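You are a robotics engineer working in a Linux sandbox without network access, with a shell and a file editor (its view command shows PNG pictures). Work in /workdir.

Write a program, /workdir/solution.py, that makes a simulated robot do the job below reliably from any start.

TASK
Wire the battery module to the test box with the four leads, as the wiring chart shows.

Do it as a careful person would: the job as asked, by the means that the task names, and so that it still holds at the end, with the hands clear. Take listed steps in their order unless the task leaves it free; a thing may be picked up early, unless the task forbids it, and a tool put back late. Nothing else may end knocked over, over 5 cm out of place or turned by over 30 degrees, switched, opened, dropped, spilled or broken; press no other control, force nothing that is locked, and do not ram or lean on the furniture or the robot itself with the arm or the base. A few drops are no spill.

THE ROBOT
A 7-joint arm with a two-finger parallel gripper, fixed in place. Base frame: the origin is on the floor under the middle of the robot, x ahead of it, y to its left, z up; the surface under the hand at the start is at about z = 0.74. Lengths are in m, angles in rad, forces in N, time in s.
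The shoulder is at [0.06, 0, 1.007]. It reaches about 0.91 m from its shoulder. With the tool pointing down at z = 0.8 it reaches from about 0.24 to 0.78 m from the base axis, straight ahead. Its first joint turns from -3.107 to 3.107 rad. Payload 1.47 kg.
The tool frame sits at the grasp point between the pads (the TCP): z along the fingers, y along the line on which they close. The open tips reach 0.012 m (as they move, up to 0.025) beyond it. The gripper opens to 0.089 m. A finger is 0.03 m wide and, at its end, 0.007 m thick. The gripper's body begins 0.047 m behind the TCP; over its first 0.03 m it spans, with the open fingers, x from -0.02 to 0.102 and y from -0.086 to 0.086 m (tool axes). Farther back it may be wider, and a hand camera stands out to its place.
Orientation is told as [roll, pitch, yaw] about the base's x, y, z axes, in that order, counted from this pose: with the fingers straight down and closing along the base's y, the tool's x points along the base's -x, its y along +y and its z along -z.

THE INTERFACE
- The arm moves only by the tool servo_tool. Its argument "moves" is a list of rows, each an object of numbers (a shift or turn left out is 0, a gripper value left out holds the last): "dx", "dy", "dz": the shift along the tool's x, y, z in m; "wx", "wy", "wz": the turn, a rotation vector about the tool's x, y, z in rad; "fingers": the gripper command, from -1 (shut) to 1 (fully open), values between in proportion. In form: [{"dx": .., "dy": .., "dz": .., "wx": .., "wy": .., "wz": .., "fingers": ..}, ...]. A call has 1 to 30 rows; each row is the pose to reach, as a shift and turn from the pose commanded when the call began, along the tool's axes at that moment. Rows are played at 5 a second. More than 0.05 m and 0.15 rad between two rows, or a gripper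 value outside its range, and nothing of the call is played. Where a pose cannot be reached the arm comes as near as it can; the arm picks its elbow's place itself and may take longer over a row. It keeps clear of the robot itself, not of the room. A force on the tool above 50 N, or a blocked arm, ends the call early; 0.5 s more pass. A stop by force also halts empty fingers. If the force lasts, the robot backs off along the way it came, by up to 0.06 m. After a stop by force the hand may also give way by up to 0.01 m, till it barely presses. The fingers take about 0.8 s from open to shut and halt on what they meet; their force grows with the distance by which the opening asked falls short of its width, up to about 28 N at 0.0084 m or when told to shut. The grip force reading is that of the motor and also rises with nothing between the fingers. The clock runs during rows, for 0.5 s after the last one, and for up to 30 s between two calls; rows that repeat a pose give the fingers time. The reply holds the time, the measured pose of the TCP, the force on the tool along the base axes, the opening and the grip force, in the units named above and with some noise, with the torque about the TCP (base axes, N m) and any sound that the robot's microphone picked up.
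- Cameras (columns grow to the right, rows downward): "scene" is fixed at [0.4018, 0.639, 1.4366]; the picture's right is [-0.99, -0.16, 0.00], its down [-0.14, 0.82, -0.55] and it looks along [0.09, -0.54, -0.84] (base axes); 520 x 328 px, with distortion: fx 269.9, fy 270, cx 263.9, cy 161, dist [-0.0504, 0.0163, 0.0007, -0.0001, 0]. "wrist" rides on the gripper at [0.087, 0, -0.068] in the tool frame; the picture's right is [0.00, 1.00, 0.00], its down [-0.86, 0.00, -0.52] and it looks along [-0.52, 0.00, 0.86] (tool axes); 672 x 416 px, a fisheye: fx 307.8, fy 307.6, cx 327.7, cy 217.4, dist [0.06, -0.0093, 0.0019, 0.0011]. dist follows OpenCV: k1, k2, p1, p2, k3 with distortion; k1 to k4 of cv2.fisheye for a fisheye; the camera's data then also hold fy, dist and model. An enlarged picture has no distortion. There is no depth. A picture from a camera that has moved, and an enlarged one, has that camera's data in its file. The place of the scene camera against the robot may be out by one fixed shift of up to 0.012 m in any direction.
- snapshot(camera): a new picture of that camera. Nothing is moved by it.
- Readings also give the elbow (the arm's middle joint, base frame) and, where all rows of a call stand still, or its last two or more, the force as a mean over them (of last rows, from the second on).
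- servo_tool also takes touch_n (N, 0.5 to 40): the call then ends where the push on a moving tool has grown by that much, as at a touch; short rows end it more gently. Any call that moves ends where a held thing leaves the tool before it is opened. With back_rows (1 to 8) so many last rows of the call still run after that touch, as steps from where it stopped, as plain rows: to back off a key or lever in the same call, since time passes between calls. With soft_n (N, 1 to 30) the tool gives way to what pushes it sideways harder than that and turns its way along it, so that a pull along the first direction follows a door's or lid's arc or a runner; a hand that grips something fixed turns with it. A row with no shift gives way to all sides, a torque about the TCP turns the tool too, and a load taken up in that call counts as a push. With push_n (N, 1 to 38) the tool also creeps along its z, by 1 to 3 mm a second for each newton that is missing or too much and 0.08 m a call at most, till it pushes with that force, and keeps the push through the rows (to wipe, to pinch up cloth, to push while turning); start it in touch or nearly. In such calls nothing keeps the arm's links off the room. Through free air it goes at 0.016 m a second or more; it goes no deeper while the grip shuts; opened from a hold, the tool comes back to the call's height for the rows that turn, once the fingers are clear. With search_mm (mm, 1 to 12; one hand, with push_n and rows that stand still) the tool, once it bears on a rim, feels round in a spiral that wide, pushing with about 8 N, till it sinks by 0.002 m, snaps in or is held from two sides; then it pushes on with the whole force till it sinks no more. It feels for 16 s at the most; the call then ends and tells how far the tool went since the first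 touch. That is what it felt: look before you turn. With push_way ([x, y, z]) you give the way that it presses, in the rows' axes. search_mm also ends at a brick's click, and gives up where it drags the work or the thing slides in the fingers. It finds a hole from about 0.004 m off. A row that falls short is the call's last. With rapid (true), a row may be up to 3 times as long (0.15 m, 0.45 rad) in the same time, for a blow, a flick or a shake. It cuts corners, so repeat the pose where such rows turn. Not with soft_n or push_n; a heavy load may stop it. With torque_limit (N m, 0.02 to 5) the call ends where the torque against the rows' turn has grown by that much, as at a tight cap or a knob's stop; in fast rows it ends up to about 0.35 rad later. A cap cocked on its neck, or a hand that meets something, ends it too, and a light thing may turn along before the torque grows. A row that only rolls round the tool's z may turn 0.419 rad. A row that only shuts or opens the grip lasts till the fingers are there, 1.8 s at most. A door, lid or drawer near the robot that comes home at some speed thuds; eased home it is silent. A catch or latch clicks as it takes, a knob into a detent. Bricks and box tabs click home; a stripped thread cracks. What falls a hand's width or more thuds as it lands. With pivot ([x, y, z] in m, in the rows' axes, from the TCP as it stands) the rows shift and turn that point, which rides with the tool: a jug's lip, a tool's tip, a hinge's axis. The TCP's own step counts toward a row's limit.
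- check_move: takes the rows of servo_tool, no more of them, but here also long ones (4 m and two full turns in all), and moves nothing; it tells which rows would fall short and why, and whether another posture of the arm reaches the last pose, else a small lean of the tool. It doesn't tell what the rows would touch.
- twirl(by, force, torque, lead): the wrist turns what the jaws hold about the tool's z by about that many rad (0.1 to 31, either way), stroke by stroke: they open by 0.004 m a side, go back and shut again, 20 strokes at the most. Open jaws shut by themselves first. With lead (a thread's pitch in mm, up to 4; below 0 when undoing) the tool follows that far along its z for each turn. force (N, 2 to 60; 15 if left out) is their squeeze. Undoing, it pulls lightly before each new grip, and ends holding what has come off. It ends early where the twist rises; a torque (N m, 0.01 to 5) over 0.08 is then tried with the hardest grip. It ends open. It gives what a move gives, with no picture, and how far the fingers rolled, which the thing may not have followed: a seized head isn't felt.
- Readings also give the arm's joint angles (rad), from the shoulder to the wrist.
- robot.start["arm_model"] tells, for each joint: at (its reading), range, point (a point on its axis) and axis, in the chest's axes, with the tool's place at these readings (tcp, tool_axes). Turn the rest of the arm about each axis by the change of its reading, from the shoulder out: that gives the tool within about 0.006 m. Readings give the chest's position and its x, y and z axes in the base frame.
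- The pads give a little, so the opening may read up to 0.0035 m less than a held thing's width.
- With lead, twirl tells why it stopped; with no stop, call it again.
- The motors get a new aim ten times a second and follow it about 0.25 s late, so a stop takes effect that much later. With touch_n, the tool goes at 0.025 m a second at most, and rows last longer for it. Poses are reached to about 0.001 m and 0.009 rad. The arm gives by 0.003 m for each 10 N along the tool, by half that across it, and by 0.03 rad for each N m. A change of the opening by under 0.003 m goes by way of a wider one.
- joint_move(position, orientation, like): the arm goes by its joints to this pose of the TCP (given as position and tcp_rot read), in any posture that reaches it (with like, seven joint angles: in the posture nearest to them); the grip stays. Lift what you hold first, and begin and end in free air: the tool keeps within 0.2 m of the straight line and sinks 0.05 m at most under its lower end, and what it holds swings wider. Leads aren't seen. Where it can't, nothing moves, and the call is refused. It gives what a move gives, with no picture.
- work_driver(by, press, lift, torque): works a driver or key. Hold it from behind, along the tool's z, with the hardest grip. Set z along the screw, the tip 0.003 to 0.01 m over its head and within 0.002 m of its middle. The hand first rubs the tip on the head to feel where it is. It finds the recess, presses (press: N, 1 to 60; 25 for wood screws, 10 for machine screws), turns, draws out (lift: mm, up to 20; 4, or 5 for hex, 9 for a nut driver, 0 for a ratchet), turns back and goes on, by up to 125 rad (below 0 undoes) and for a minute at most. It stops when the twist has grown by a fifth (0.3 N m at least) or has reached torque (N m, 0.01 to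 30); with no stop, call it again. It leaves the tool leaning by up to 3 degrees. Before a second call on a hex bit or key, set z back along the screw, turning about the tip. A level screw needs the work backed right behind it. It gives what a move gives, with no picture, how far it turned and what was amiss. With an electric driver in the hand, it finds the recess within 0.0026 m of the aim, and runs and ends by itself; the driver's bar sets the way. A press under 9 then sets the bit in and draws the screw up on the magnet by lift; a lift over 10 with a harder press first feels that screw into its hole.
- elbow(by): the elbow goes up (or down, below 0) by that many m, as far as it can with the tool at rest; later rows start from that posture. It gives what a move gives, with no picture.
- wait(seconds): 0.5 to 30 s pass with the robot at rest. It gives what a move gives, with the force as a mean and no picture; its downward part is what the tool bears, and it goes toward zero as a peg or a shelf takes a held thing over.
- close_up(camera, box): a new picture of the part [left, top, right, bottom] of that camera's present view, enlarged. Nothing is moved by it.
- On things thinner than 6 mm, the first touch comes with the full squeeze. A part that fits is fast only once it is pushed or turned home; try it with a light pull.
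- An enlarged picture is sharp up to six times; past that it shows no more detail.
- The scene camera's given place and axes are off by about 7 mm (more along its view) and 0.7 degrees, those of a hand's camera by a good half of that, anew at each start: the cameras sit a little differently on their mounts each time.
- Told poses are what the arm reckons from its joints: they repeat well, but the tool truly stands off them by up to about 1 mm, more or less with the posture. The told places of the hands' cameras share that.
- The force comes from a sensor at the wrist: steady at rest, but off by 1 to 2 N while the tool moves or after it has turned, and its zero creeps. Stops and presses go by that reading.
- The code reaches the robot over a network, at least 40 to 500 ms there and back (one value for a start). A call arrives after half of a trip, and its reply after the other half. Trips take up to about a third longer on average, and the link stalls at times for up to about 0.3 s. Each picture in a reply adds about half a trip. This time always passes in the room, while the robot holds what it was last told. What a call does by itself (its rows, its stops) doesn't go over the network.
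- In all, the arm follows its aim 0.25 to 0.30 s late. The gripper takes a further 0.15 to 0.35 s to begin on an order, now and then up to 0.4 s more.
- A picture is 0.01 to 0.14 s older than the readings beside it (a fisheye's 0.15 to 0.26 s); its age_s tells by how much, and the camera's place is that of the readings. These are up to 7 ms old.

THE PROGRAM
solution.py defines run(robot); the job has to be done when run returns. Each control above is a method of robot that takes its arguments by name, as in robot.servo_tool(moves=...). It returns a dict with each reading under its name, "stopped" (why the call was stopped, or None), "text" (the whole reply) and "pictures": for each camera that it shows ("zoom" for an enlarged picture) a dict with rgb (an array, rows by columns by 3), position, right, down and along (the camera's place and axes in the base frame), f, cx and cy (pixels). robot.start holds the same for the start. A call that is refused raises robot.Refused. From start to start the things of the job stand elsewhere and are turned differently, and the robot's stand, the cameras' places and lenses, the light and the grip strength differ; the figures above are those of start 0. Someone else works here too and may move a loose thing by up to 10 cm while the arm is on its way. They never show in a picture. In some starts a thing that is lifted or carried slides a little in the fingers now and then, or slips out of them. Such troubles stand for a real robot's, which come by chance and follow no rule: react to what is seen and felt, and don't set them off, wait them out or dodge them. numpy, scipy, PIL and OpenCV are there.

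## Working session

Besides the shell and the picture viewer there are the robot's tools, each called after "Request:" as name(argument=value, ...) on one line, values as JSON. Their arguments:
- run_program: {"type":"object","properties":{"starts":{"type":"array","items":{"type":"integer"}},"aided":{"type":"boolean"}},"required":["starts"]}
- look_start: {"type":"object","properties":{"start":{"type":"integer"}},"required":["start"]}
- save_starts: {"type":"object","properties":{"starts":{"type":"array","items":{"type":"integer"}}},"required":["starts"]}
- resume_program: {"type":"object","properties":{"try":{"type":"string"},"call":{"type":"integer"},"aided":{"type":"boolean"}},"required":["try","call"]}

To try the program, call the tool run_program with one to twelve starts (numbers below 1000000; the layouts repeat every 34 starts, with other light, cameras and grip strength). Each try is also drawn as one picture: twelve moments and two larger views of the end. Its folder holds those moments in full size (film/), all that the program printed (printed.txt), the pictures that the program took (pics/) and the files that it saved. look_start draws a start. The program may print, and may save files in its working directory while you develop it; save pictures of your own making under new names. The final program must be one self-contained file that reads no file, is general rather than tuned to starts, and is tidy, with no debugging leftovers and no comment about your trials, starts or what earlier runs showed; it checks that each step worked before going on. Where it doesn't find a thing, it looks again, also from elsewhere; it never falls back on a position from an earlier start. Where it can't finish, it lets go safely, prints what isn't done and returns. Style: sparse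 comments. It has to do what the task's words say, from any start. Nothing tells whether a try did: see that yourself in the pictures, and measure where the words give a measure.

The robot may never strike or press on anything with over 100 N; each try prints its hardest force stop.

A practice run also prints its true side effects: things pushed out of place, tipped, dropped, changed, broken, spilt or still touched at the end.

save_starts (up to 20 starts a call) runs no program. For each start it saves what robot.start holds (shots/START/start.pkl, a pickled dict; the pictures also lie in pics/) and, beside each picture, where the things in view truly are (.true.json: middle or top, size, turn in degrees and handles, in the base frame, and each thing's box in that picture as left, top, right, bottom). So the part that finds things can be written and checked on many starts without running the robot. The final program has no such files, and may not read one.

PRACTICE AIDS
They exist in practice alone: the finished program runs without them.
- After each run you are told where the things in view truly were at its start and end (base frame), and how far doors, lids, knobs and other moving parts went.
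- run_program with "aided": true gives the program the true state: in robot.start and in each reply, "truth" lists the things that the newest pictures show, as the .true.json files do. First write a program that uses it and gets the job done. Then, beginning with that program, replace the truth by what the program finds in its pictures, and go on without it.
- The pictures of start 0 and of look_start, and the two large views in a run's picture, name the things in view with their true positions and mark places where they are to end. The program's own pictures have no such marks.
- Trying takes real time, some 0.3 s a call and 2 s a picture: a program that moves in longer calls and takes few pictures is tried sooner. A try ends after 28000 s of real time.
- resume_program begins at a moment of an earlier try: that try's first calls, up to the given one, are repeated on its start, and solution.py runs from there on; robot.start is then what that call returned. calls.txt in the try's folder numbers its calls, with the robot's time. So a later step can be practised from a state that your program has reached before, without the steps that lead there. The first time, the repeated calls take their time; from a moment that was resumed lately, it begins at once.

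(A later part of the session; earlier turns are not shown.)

```bash
cd /workdir && grep -v "^PIC\|^clock" runs/029_start306/log.txt | cut -c1-190
```

```text
  . 854.7 [0.3521 -0.0935 0.9989] [-0.003, -0.347, -0.143] F [0.0, -0.1, -0.1] w 0.0019 q [0.014 0.099 0.944 2.883]   
  . 856.6 [0.3928 -0.0989 0.8897] [-0.002, -0.452, -0.14] F [0.3, 0.1, 0.3] w 0.0019 q [0.003 0.222 0.297 2.796]   
  . 858 [0.3929 -0.0989 0.8899] [-0.004, -0.452, -0.14] F [0.3, 0.3, 0.1] w 0.0019 q [0.003 0.222 0.297 2.796]   
  . 864.5 [0.4001 0.1866 0.89] [0.005, -0.45, -0.321] F [0.0, -0.2, -0.1] w 0.0019 q [-0.017 -0.684 0.597 -1.656]   
  . 865.9 [0.4 0.1865 0.89] [0.005, -0.45, -0.323] F [0.0, -0.2, 0.0] w 0.0019 q [-0.017 -0.684 0.595 -1.656]   
  . 867.7 [0.361 0.1995 0.9998] [0.002, -0.355, -0.323] F [0.0, -0.1, 0.7] w 0.0019 q [-0.016 -0.374 1.026 -1.887]   
  . 869.1 [0.3609 0.1998 0.9994] [0.0, -0.353, -0.323] F [-0.2, 0.2, 0.0] w 0.0019 q [-0.016 -0.374 1.03 -1.887]   
panel module [-0.0005 0. 0.] 0.9775
check black module [0.0008 0.0002 -0.0002] 0.7701 False
check red module [0. 0.0004 0.0004] 0.9767 False
check blue module [0.0003 0.0006 0.0001] 0.9655 False
check yellow module [0.0006 0.0008 -0.] 0.9535 False
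  . 877.6 [0.3511 -0.0931 0.9994] [-0.004, -0.348, -0.143] F [-0.1, 0.0, 0.3] w 0.0019 q [0.012 0.098 0.946 2.885]   
  . 879 [0.3512 -0.093 0.9995] [-0.004, -0.348, -0.141] F [-0.1, 0.1, 0.4] w 0.0019 q [0.012 0.098 0.946 2.883]   
panel box [-0.0005 0. -0.005] 0.9408
check black box [0.0004 0.0009 0.0001] 0.7674 False
check red box [0.0002 0.0006 0.0001] 0.8605 False
check blue box [0.0002 0.0009 0.0001] 0.7558 False
check yellow box [-0.0031 0.0008 -0.0005] 0.9884 False
UNPLUG yellow box
  . 882.5 [0.4034 -0.1188 0.9436] [0.003, -0.182, -0.244] F [0.1, 0.0, 0.4] w 0.0019 q [0.169 0.14 0.829 2.937]   
  . 884 [0.4034 -0.1176 0.9449] [-0.007, -0.176, -0.241] F [0.2, 0.2, 0.5] w 0.0259 q [0.18 0.129 0.838 2.95]   
  . 890 [0.4256 -0.1233 0.8258] [-0.007, -0.174, -0.241] F [-0.4, 0.0, -0.4] w 0.0259 q [0.234 0.087 0.389 2.99]   
  . 892.5 [0.4265 -0.1258 0.8073] [-0.007, -0.176, -0.241] F [0.4, 0.1, 0.2] w 0.0259 q [0.234 0.061 0.318 3.004]   
  . 894.5 [0.4265 -0.1249 0.8073] [-0.006, -0.176, -0.239] F [0.7, 3.0, 0.0] w 0.0128 q [0.234 0.066 0.318 2.997]   
  . 899.9 [0.3878 -0.1161 0.8067] [-0.005, -0.178, -0.241] F [0.2, 0.4, 0.0] w 0.0128 q [0.213 0.148 0.304 2.927]  pop 
lay (array([0.3749739, 0.3507924, 0.7465   ]), np.float64(0.7520919121662712), np.float64(2.95))
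  . 921.4 [0.3655 0.3035 0.8487] [0.007, -0.185, 0.691] F [-0.4, -0.1, 0.2] w 0.0128 q [1.293 0.248 0.485 3.054]   
  . 924 [0.3657 0.341 0.8468] [-0.009, -0.18, 0.752] F [0.4, -0.3, -0.2] w 0.0128 q [1.834 0.328 0.517 3.]   
  . 928 [0.3653 0.3408 0.7702] [-0.007, -0.178, 0.756] F [-0.2, 0.2, -0.7] w 0.0128 q [2.229 0.843 0.408 2.628]   
  . 930 [0.3652 0.3408 0.7703] [-0.007, -0.178, 0.756] F [-0.4, 0.2, -0.3] w 0.0259 q [2.227 0.841 0.41 2.628]   
  . 931.4 [0.3621 0.3385 0.7898] [-0.007, -0.178, 0.754] F [0.1, 0.1, -0.2] w 0.0259 q [2.129 0.731 0.429 2.71]   
  . 932.9 [0.3472 0.3254 0.9032] [-0.007, -0.18, 0.754] F [0.0, -0.1, -0.4] w 0.0259 q [1.265 0.644 0.798 2.77]   
scan
  . 935.7 [0.3513 -0.0934 0.9987] [0.003, -0.352, -0.137] F [-0.1, 0.1, 0.3] w 0.0259 q [0. 0.098 0.942 2.876]   
  . 937.7 [0.3513 -0.0933 0.9986] [0.002, -0.351, -0.143] F [-0.4, 0.0, -0.2] w 0.0019 q [0.005 0.098 0.942 2.882]   
panel box [-0.0005 0. -0.005] 0.9498
check black box [0.0006 0.0009 -0.0001] 0.8 False
check red box [0.0004 0.0007 0.0001] 0.907 False
check blue box [0.0003 0.001 -0.] 0.8046 False
check yellow box [0. 0. 0.] 0 True
  . 940.5 [0.3513 -0.0933 0.9986] [0.002, -0.351, -0.143] F [-0.3, 0.1, -0.1] w 0.0019 q [0.005 0.098 0.942 2.882]   
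  . 941.9 [0.3513 -0.0933 0.9986] [0.002, -0.351, -0.143] F [-0.1, 0.2, -0.1] w 0.0019 q [0.005 0.098 0.942 2.882]   
panel box [-0.0005 0. 0.] 0.9494
check black box [0.0006 0.0012 0.0001] 0.7674 False
check red box [0.0004 0.0007 0.0001] 0.907 False
check blue box [0.0002 0.0009 0.] 0.7356 False
check yellow box [0. 0. 0.] 0 True
CLEAR yellow box blue [0.0, 0.242, 0.0]
UNPLUG blue box
  . 945.6 [0.3949 -0.1661 0.9447] [0.002, -0.183, -0.241] F [-0.4, 0.1, -0.2] w 0.0019 q [-0.023 0.047 0.819 2.875]   
  . 947.1 [0.3959 -0.1649 0.9446] [-0.002, -0.176, -0.241] F [-0.2, -0.1, 0.0] w 0.0259 q [-0.016 0.044 0.826 2.882]   
  . 952.9 [0.4162 -0.1715 0.8265] [-0.002, -0.176, -0.241] F [0.0, -0.2, 0.1] w 0.0259 q [-0.01 0.091 0.398 2.847]   
  . 955.2 [0.4193 -0.1718 0.8117] [-0.002, -0.176, -0.241] F [-0.8, 0.3, 2.2] w 0.0256 q [-0.009 0.103 0.344 2.84] stopped in row 8: the force on the tool changed by as much as was aske  
  . 956.7 [0.4191 -0.1718 0.8112] [-0.002, -0.176, -0.241] F [-0.8, 0.4, 1.5] w 0.0296 q [-0.009 0.103 0.342 2.84]   
  . 958.1 [0.416 -0.1709 0.8309] [-0.002, -0.178, -0.241] F [-0.2, 0.0, 0.0] w 0.0296 q [-0.01 0.087 0.412 2.852]   
  . 959.5 [0.4029 -0.1674 0.9037] [-0.002, -0.178, -0.241] F [0.1, 0.0, 0.4] w 0.0296 q [-0.007 0.058 0.677 2.873]   
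TROUBLE the blue plug was missed
  . 961.1 [0.3516 -0.0934 0.9995] [0.0, -0.351, -0.143] F [0.3, 0.1, 0.0] w 0.0296 q [0.005 0.096 0.944 2.885]   
  . 963 [0.3517 -0.0935 0.9992] [0.0, -0.351, -0.143] F [0.6, 0.0, -0.1] w 0.0016 q [0.005 0.096 0.942 2.885]   
panel box [-0.0005 0. 0.] 0.9464
check black box [0.0007 0.0011 -0.] 0.8023 False
check red box [0.0005 0.0007 0.0001] 0.8605 False
check blue box [0.0001 0.0008 -0.0001] 0.8721 False
check yellow box [0. 0. 0.] 0 True
  . 966.8 [0.4075 0.0102 0.9793] [0.0, 0.3, 0.15] F [-0.1, 0.0, 0.1] w 0.0016 q [0.571 0.059 1.457 2.957]   
  . 968.2 [0.4074 0.0098 0.9794] [0.0, 0.298, 0.15] F [0.1, 0.2, 0.0] w 0.0016 q [0.569 0.059 1.456 2.957]   
scan yellow[0.374 0.351] -103 t3.8 q0.89;
  . 970.6 [0.4247 -0.2313 0.9495] [0.0, 0.302, 0.3] F [-0.4, 0.2, 0.0] w 0.0016 q [-0.016 -0.213 1.307 2.463]   
  . 972 [0.4249 -0.2307 0.9495] [-0.002, 0.302, 0.3] F [-0.2, 0.1, 0.1] w 0.0016 q [-0.016 -0.213 1.306 2.464]   
scan
  . 977.9 [0.5331 -0.2638 0.9707] [0.0, 0.449, -2.602] F [0.3, -0.2, 0.2] w 0.0016 q [0.028 0.517 0.946 -1.473]   
  . 979.2 [0.5331 -0.2638 0.9707] [0.0, 0.449, -2.604] F [0.4, -0.2, 0.4] w 0.0016 q [0.028 0.515 0.946 -1.473]   
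scan
  . 982.5 [0.5565 0.0014 1.0516] [-0.002, 0.45, -3.142] F [0.5, -0.1, 0.1] w 0.0016 q [0. 0. 0.717 0.002]   
  . 983.9 [0.5566 0.0011 1.0511] [-0.002, 0.45, -3.142] F [0.4, 0.1, 0.0] w 0.0016 q [0. 0. 0.717 0.]   
scan yellow[0.375 0.347] 83 t4.3 q0.98;
CHOICE yellow box [0.3749 0.3471 0.7484] (0.0, 0.08, 0.0, 0.008, 0.024, 0.0) 0.1 True
  . 988.5 [0.3718 0.3261 0.9061] [-0.002, -0.08, 1.454] F [0.4, 0.1, 0.2] w 0.0016 q [0.188 0.073 0.831 2.428]   
  . 990 [0.3724 0.3259 0.9076] [-0.002, -0.082, 1.445] F [0.3, 0.0, 0.1] w 0.0237 q [0.188 0.073 0.834 2.435]   
  . 994 [0.3732 0.332 0.8361] [-0.002, -0.082, 1.445] F [-0.1, 0.2, 0.4] w 0.0237 q [0.195 0.042 0.625 2.459]   
scan yellow[0.376 0.35 ] 76 t4.0 q1.00;
grasp [0.3759 0.3501 0.7471] 75.85 free 0.7467 [-0.1055 -0.4023 0.9094] 1 ((0.0, 0.18, 0.0, 0.008, 0.024, 0.0), 0.0, True)
  . 995.8 [0.3703 0.3253 0.8376] [0.003, -0.176, 1.323] F [0.1, 0.1, 0.2] w 0.0237 q [0.199 0.168 0.504 2.459]   
  . 999 [0.3711 0.3343 0.7876] [0.003, -0.176, 1.323] F [0.2, -0.1, 0.4] w 0.0237 q [0.197 0.145 0.356 2.48]   
  . 1002 [0.3743 0.3386 0.7694] [0.003, -0.176, 1.323] F [-0.1, 0.0, 0.0] w 0.0237 q [0.188 0.133 0.309 2.485]   
  . 1004 [0.3743 0.3385 0.7693] [0.003, -0.176, 1.323] F [0.0, 0.1, 0.0] w 0.0144 q [0.188 0.133 0.309 2.485]   
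  . 1005 [0.3695 0.3234 0.8465] [0.003, -0.176, 1.323] F [0.2, -0.2, -0.6] w 0.0144 q [0.195 0.173 0.532 2.459]   
  . 1025 [0.3686 -0.0978 0.8452] [-0.003, -0.299, -0.187] F [0.2, 0.8, -0.1] w 0.0144 q [0.115 0.236 0.332 2.838]   
  . 1027 [0.3805 -0.1134 0.8456] [0.005, -0.312, -0.248] F [-0.2, 0.5, -0.3] w 0.0144 q [0.112 0.239 0.293 2.857]   
  . 1030 [0.3998 -0.1181 0.8052] [-0.004, -0.304, -0.236] F [-0.1, 0.6, -0.2] w 0.0144 q [0.108 0.272 0.098 2.826]   
held yellow [-0.0074 0. 0.0239] 0.0144 change [0. 0.0005 -0.0001 -0.491 -0.0659 0.0424] 0.8148 [0.81]
  . 1032 [0.3926 -0.1168 0.8123] [-0.002, -0.255, -0.296] F [0.2, 0.3, -0.2] w 0.0144 q [0.183 0.168 0.208 2.976]   
held yellow [-0.0074 0.0005 0.024] 0.0144 change [-0.0001 -0.0002 -0.0003 -0.4513 0.0158 0.0065] 0.75 [0.75, 0.77, 0.73, 0.79, 0.62]
hole [-0. -0.0001 0.0004] tip [0. 0. 0.]
  . 1037 [0.4099 -0.1206 0.8063] [0.002, -0.269, -0.307] F [0.3, 0.5, -0.1] w 0.0144 q [0.202 0.145 0.159 3.007]   
  . 1038 [0.4107 -0.1204 0.8073] [0.002, -0.269, -0.307] F [0.2, 0.2, 0.2] w 0.0144 q [0.204 0.143 0.164 3.009]   
  . 1041 [0.4268 -0.1227 0.8052] [0.005, -0.265, -0.295] F [1.3, 1.5, -3.1] w 0.0144 q [0.213 0.122 0.166 3.016] stopped in row 12: the force on the tool changed by as much as was ask  
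in [0.0036 -0.0019 0.0017] False
  . 1043 [0.4315 -0.1238 0.8055] [0.003, -0.255, -0.293] F [-12.3, 6.4, 0.9] w 0.0144 q [0.216 0.087 0.188 3.042]  snap 
pushed 18 {} [-0.0012 -0.002 0.0014] True
  . 1044 [0.4315 -0.1238 0.8054] [0.004, -0.258, -0.295] F [-5.6, 4.6, -2.4] w 0.0144 q [0.216 0.089 0.182 3.04]   
  . 1045 [0.4315 -0.1236 0.8053] [0.002, -0.26, -0.296] F [-3.4, 2.5, -3.8] w 0.0144 q [0.216 0.086 0.176 3.047]   
  . 1046 [0.4315 -0.1235 0.8052] [0.001, -0.264, -0.3] F [-2.5, 0.7, -3.3] w 0.0144 q [0.218 0.079 0.171 3.056]   
  . 1048 [0.4314 -0.1235 0.8051] [0.002, -0.267, -0.299] F [-2.7, 0.4, -2.8] w 0.0144 q [0.218 0.079 0.164 3.056]   
  . 1050 [0.4324 -0.1238 0.8062] [0.002, -0.267, -0.299] F [-0.3, -0.1, -0.1] w 0.0253 q [0.218 0.079 0.169 3.058]   
  . 1051 [0.4269 -0.123 0.8255] [0.0, -0.267, -0.299] F [0.1, 0.2, -0.4] w 0.0256 q [0.209 0.12 0.244 3.025]   
  . 1052 [0.4071 -0.116 0.9017] [0.002, -0.269, -0.299] F [0.2, 0.8, -0.6] w 0.0256 q [0.25 0.211 0.571 2.96]   
  . 1054 [0.3517 -0.0935 0.9997] [-0.005, -0.353, -0.142] F [0.1, 0.0, -0.1] w 0.0256 q [0.007 0.093 0.941 2.887]   
  . 1056 [0.3516 -0.0932 0.9992] [-0.002, -0.351, -0.141] F [0.0, -0.1, 0.2] w 0.0008 q [0.005 0.094 0.942 2.885]   
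panel box [0.001 0. 0.01] 0.7799
check black box [0.0009 0.001 -0.] 0.8605 False
check red box [0.0007 0.0006 0.0001] 0.8023 False
check blue box [0.0002 0.0005 -0.0002] 0.7647 False
check yellow box [0.0002 0.0012 -0.0002] 1 False
  . 1070 [0.3609 0.2 0.9992] [-0.002, -0.351, -0.317] F [0.2, -0.2, -0.4] w 0.0008 q [-0.009 -0.367 1.026 -1.897]   
  . 1071 [0.3606 0.1998 0.9992] [0.0, -0.351, -0.319] F [0.0, -0.5, -0.7] w 0.0008 q [-0.009 -0.367 1.026 -1.895]   
panel module [0. 0. 0.] 0.9792
check black module [0.0009 0.0003 -0.0002] 0.7126 False
check red module [0.0003 0.0004 0.0004] 0.9529 False
check blue module [0.0005 0.0004 0.0002] 0.954 False
check yellow module [0.0004 0.0001 -0.] 0.9535 False
```

View /workdir/runs/029_start306/film.png

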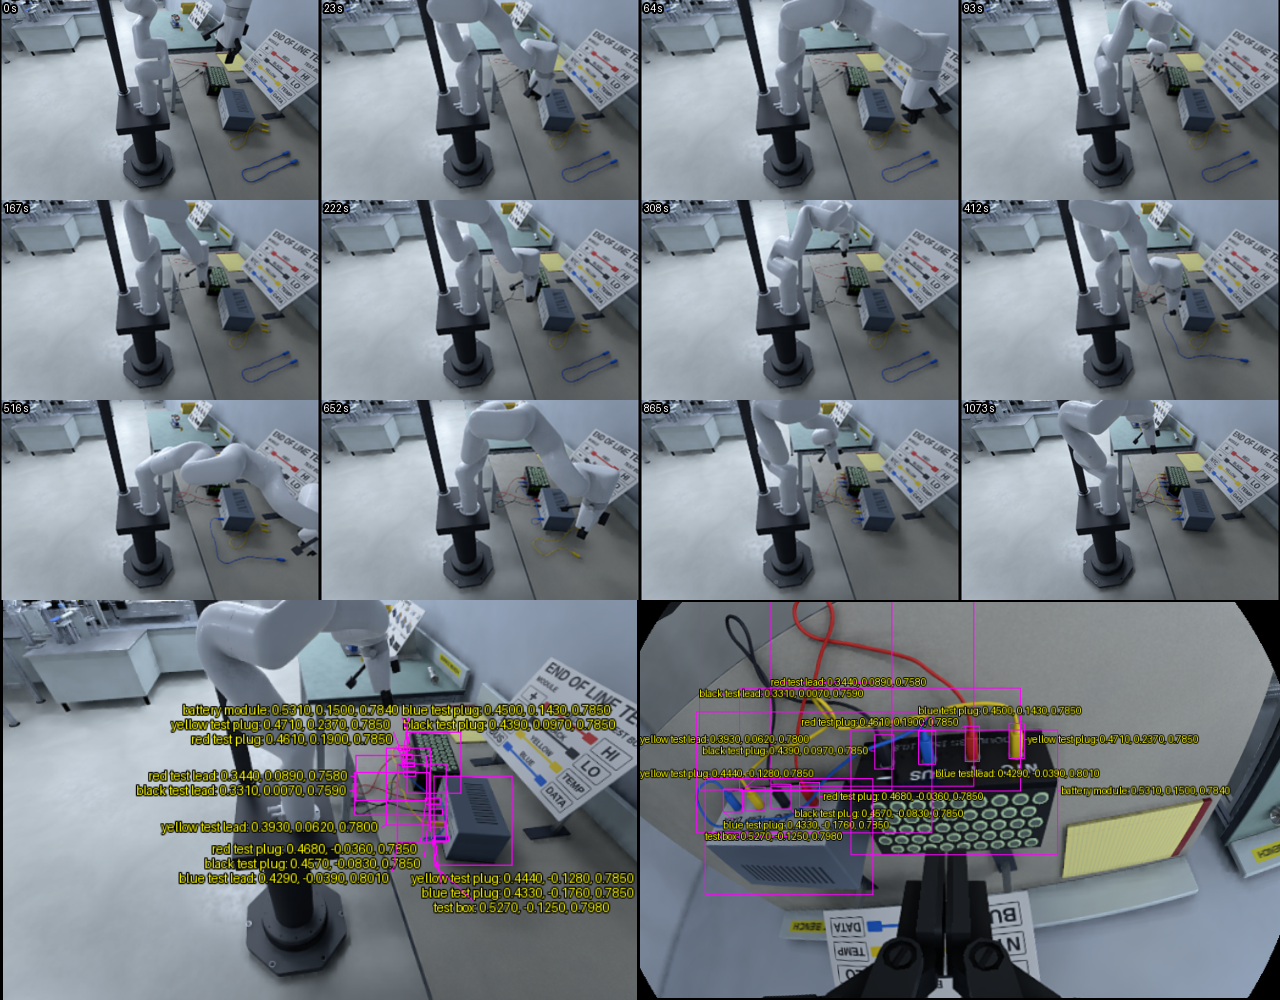

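```bash
cd /workdir && cmp solution.py runs/028_start361/solution.py && echo identical; grep -n "#" solution.py | cut -c1-170; grep -n "open(\|pickle\|truth\|DBG\|note(" solution.py | grep -v is_open
```

```text
identical
18:# Both units have the same footprint and socket row; offsets run left to right as the robot sees them.
447:# How far a plug's shifts and turns may stray from a guess.
592:        # Glare washes out colours and shadows alike.
862:# The hand's way to a socket: how far short of it, how far above it, and the room needed there.
1181:# Where the camera looks down from: ahead of and left of the chart, height, then the tool's yaw and lean.
1424:                # A glossy plug can lose its colour from close by, but not its outline.
```

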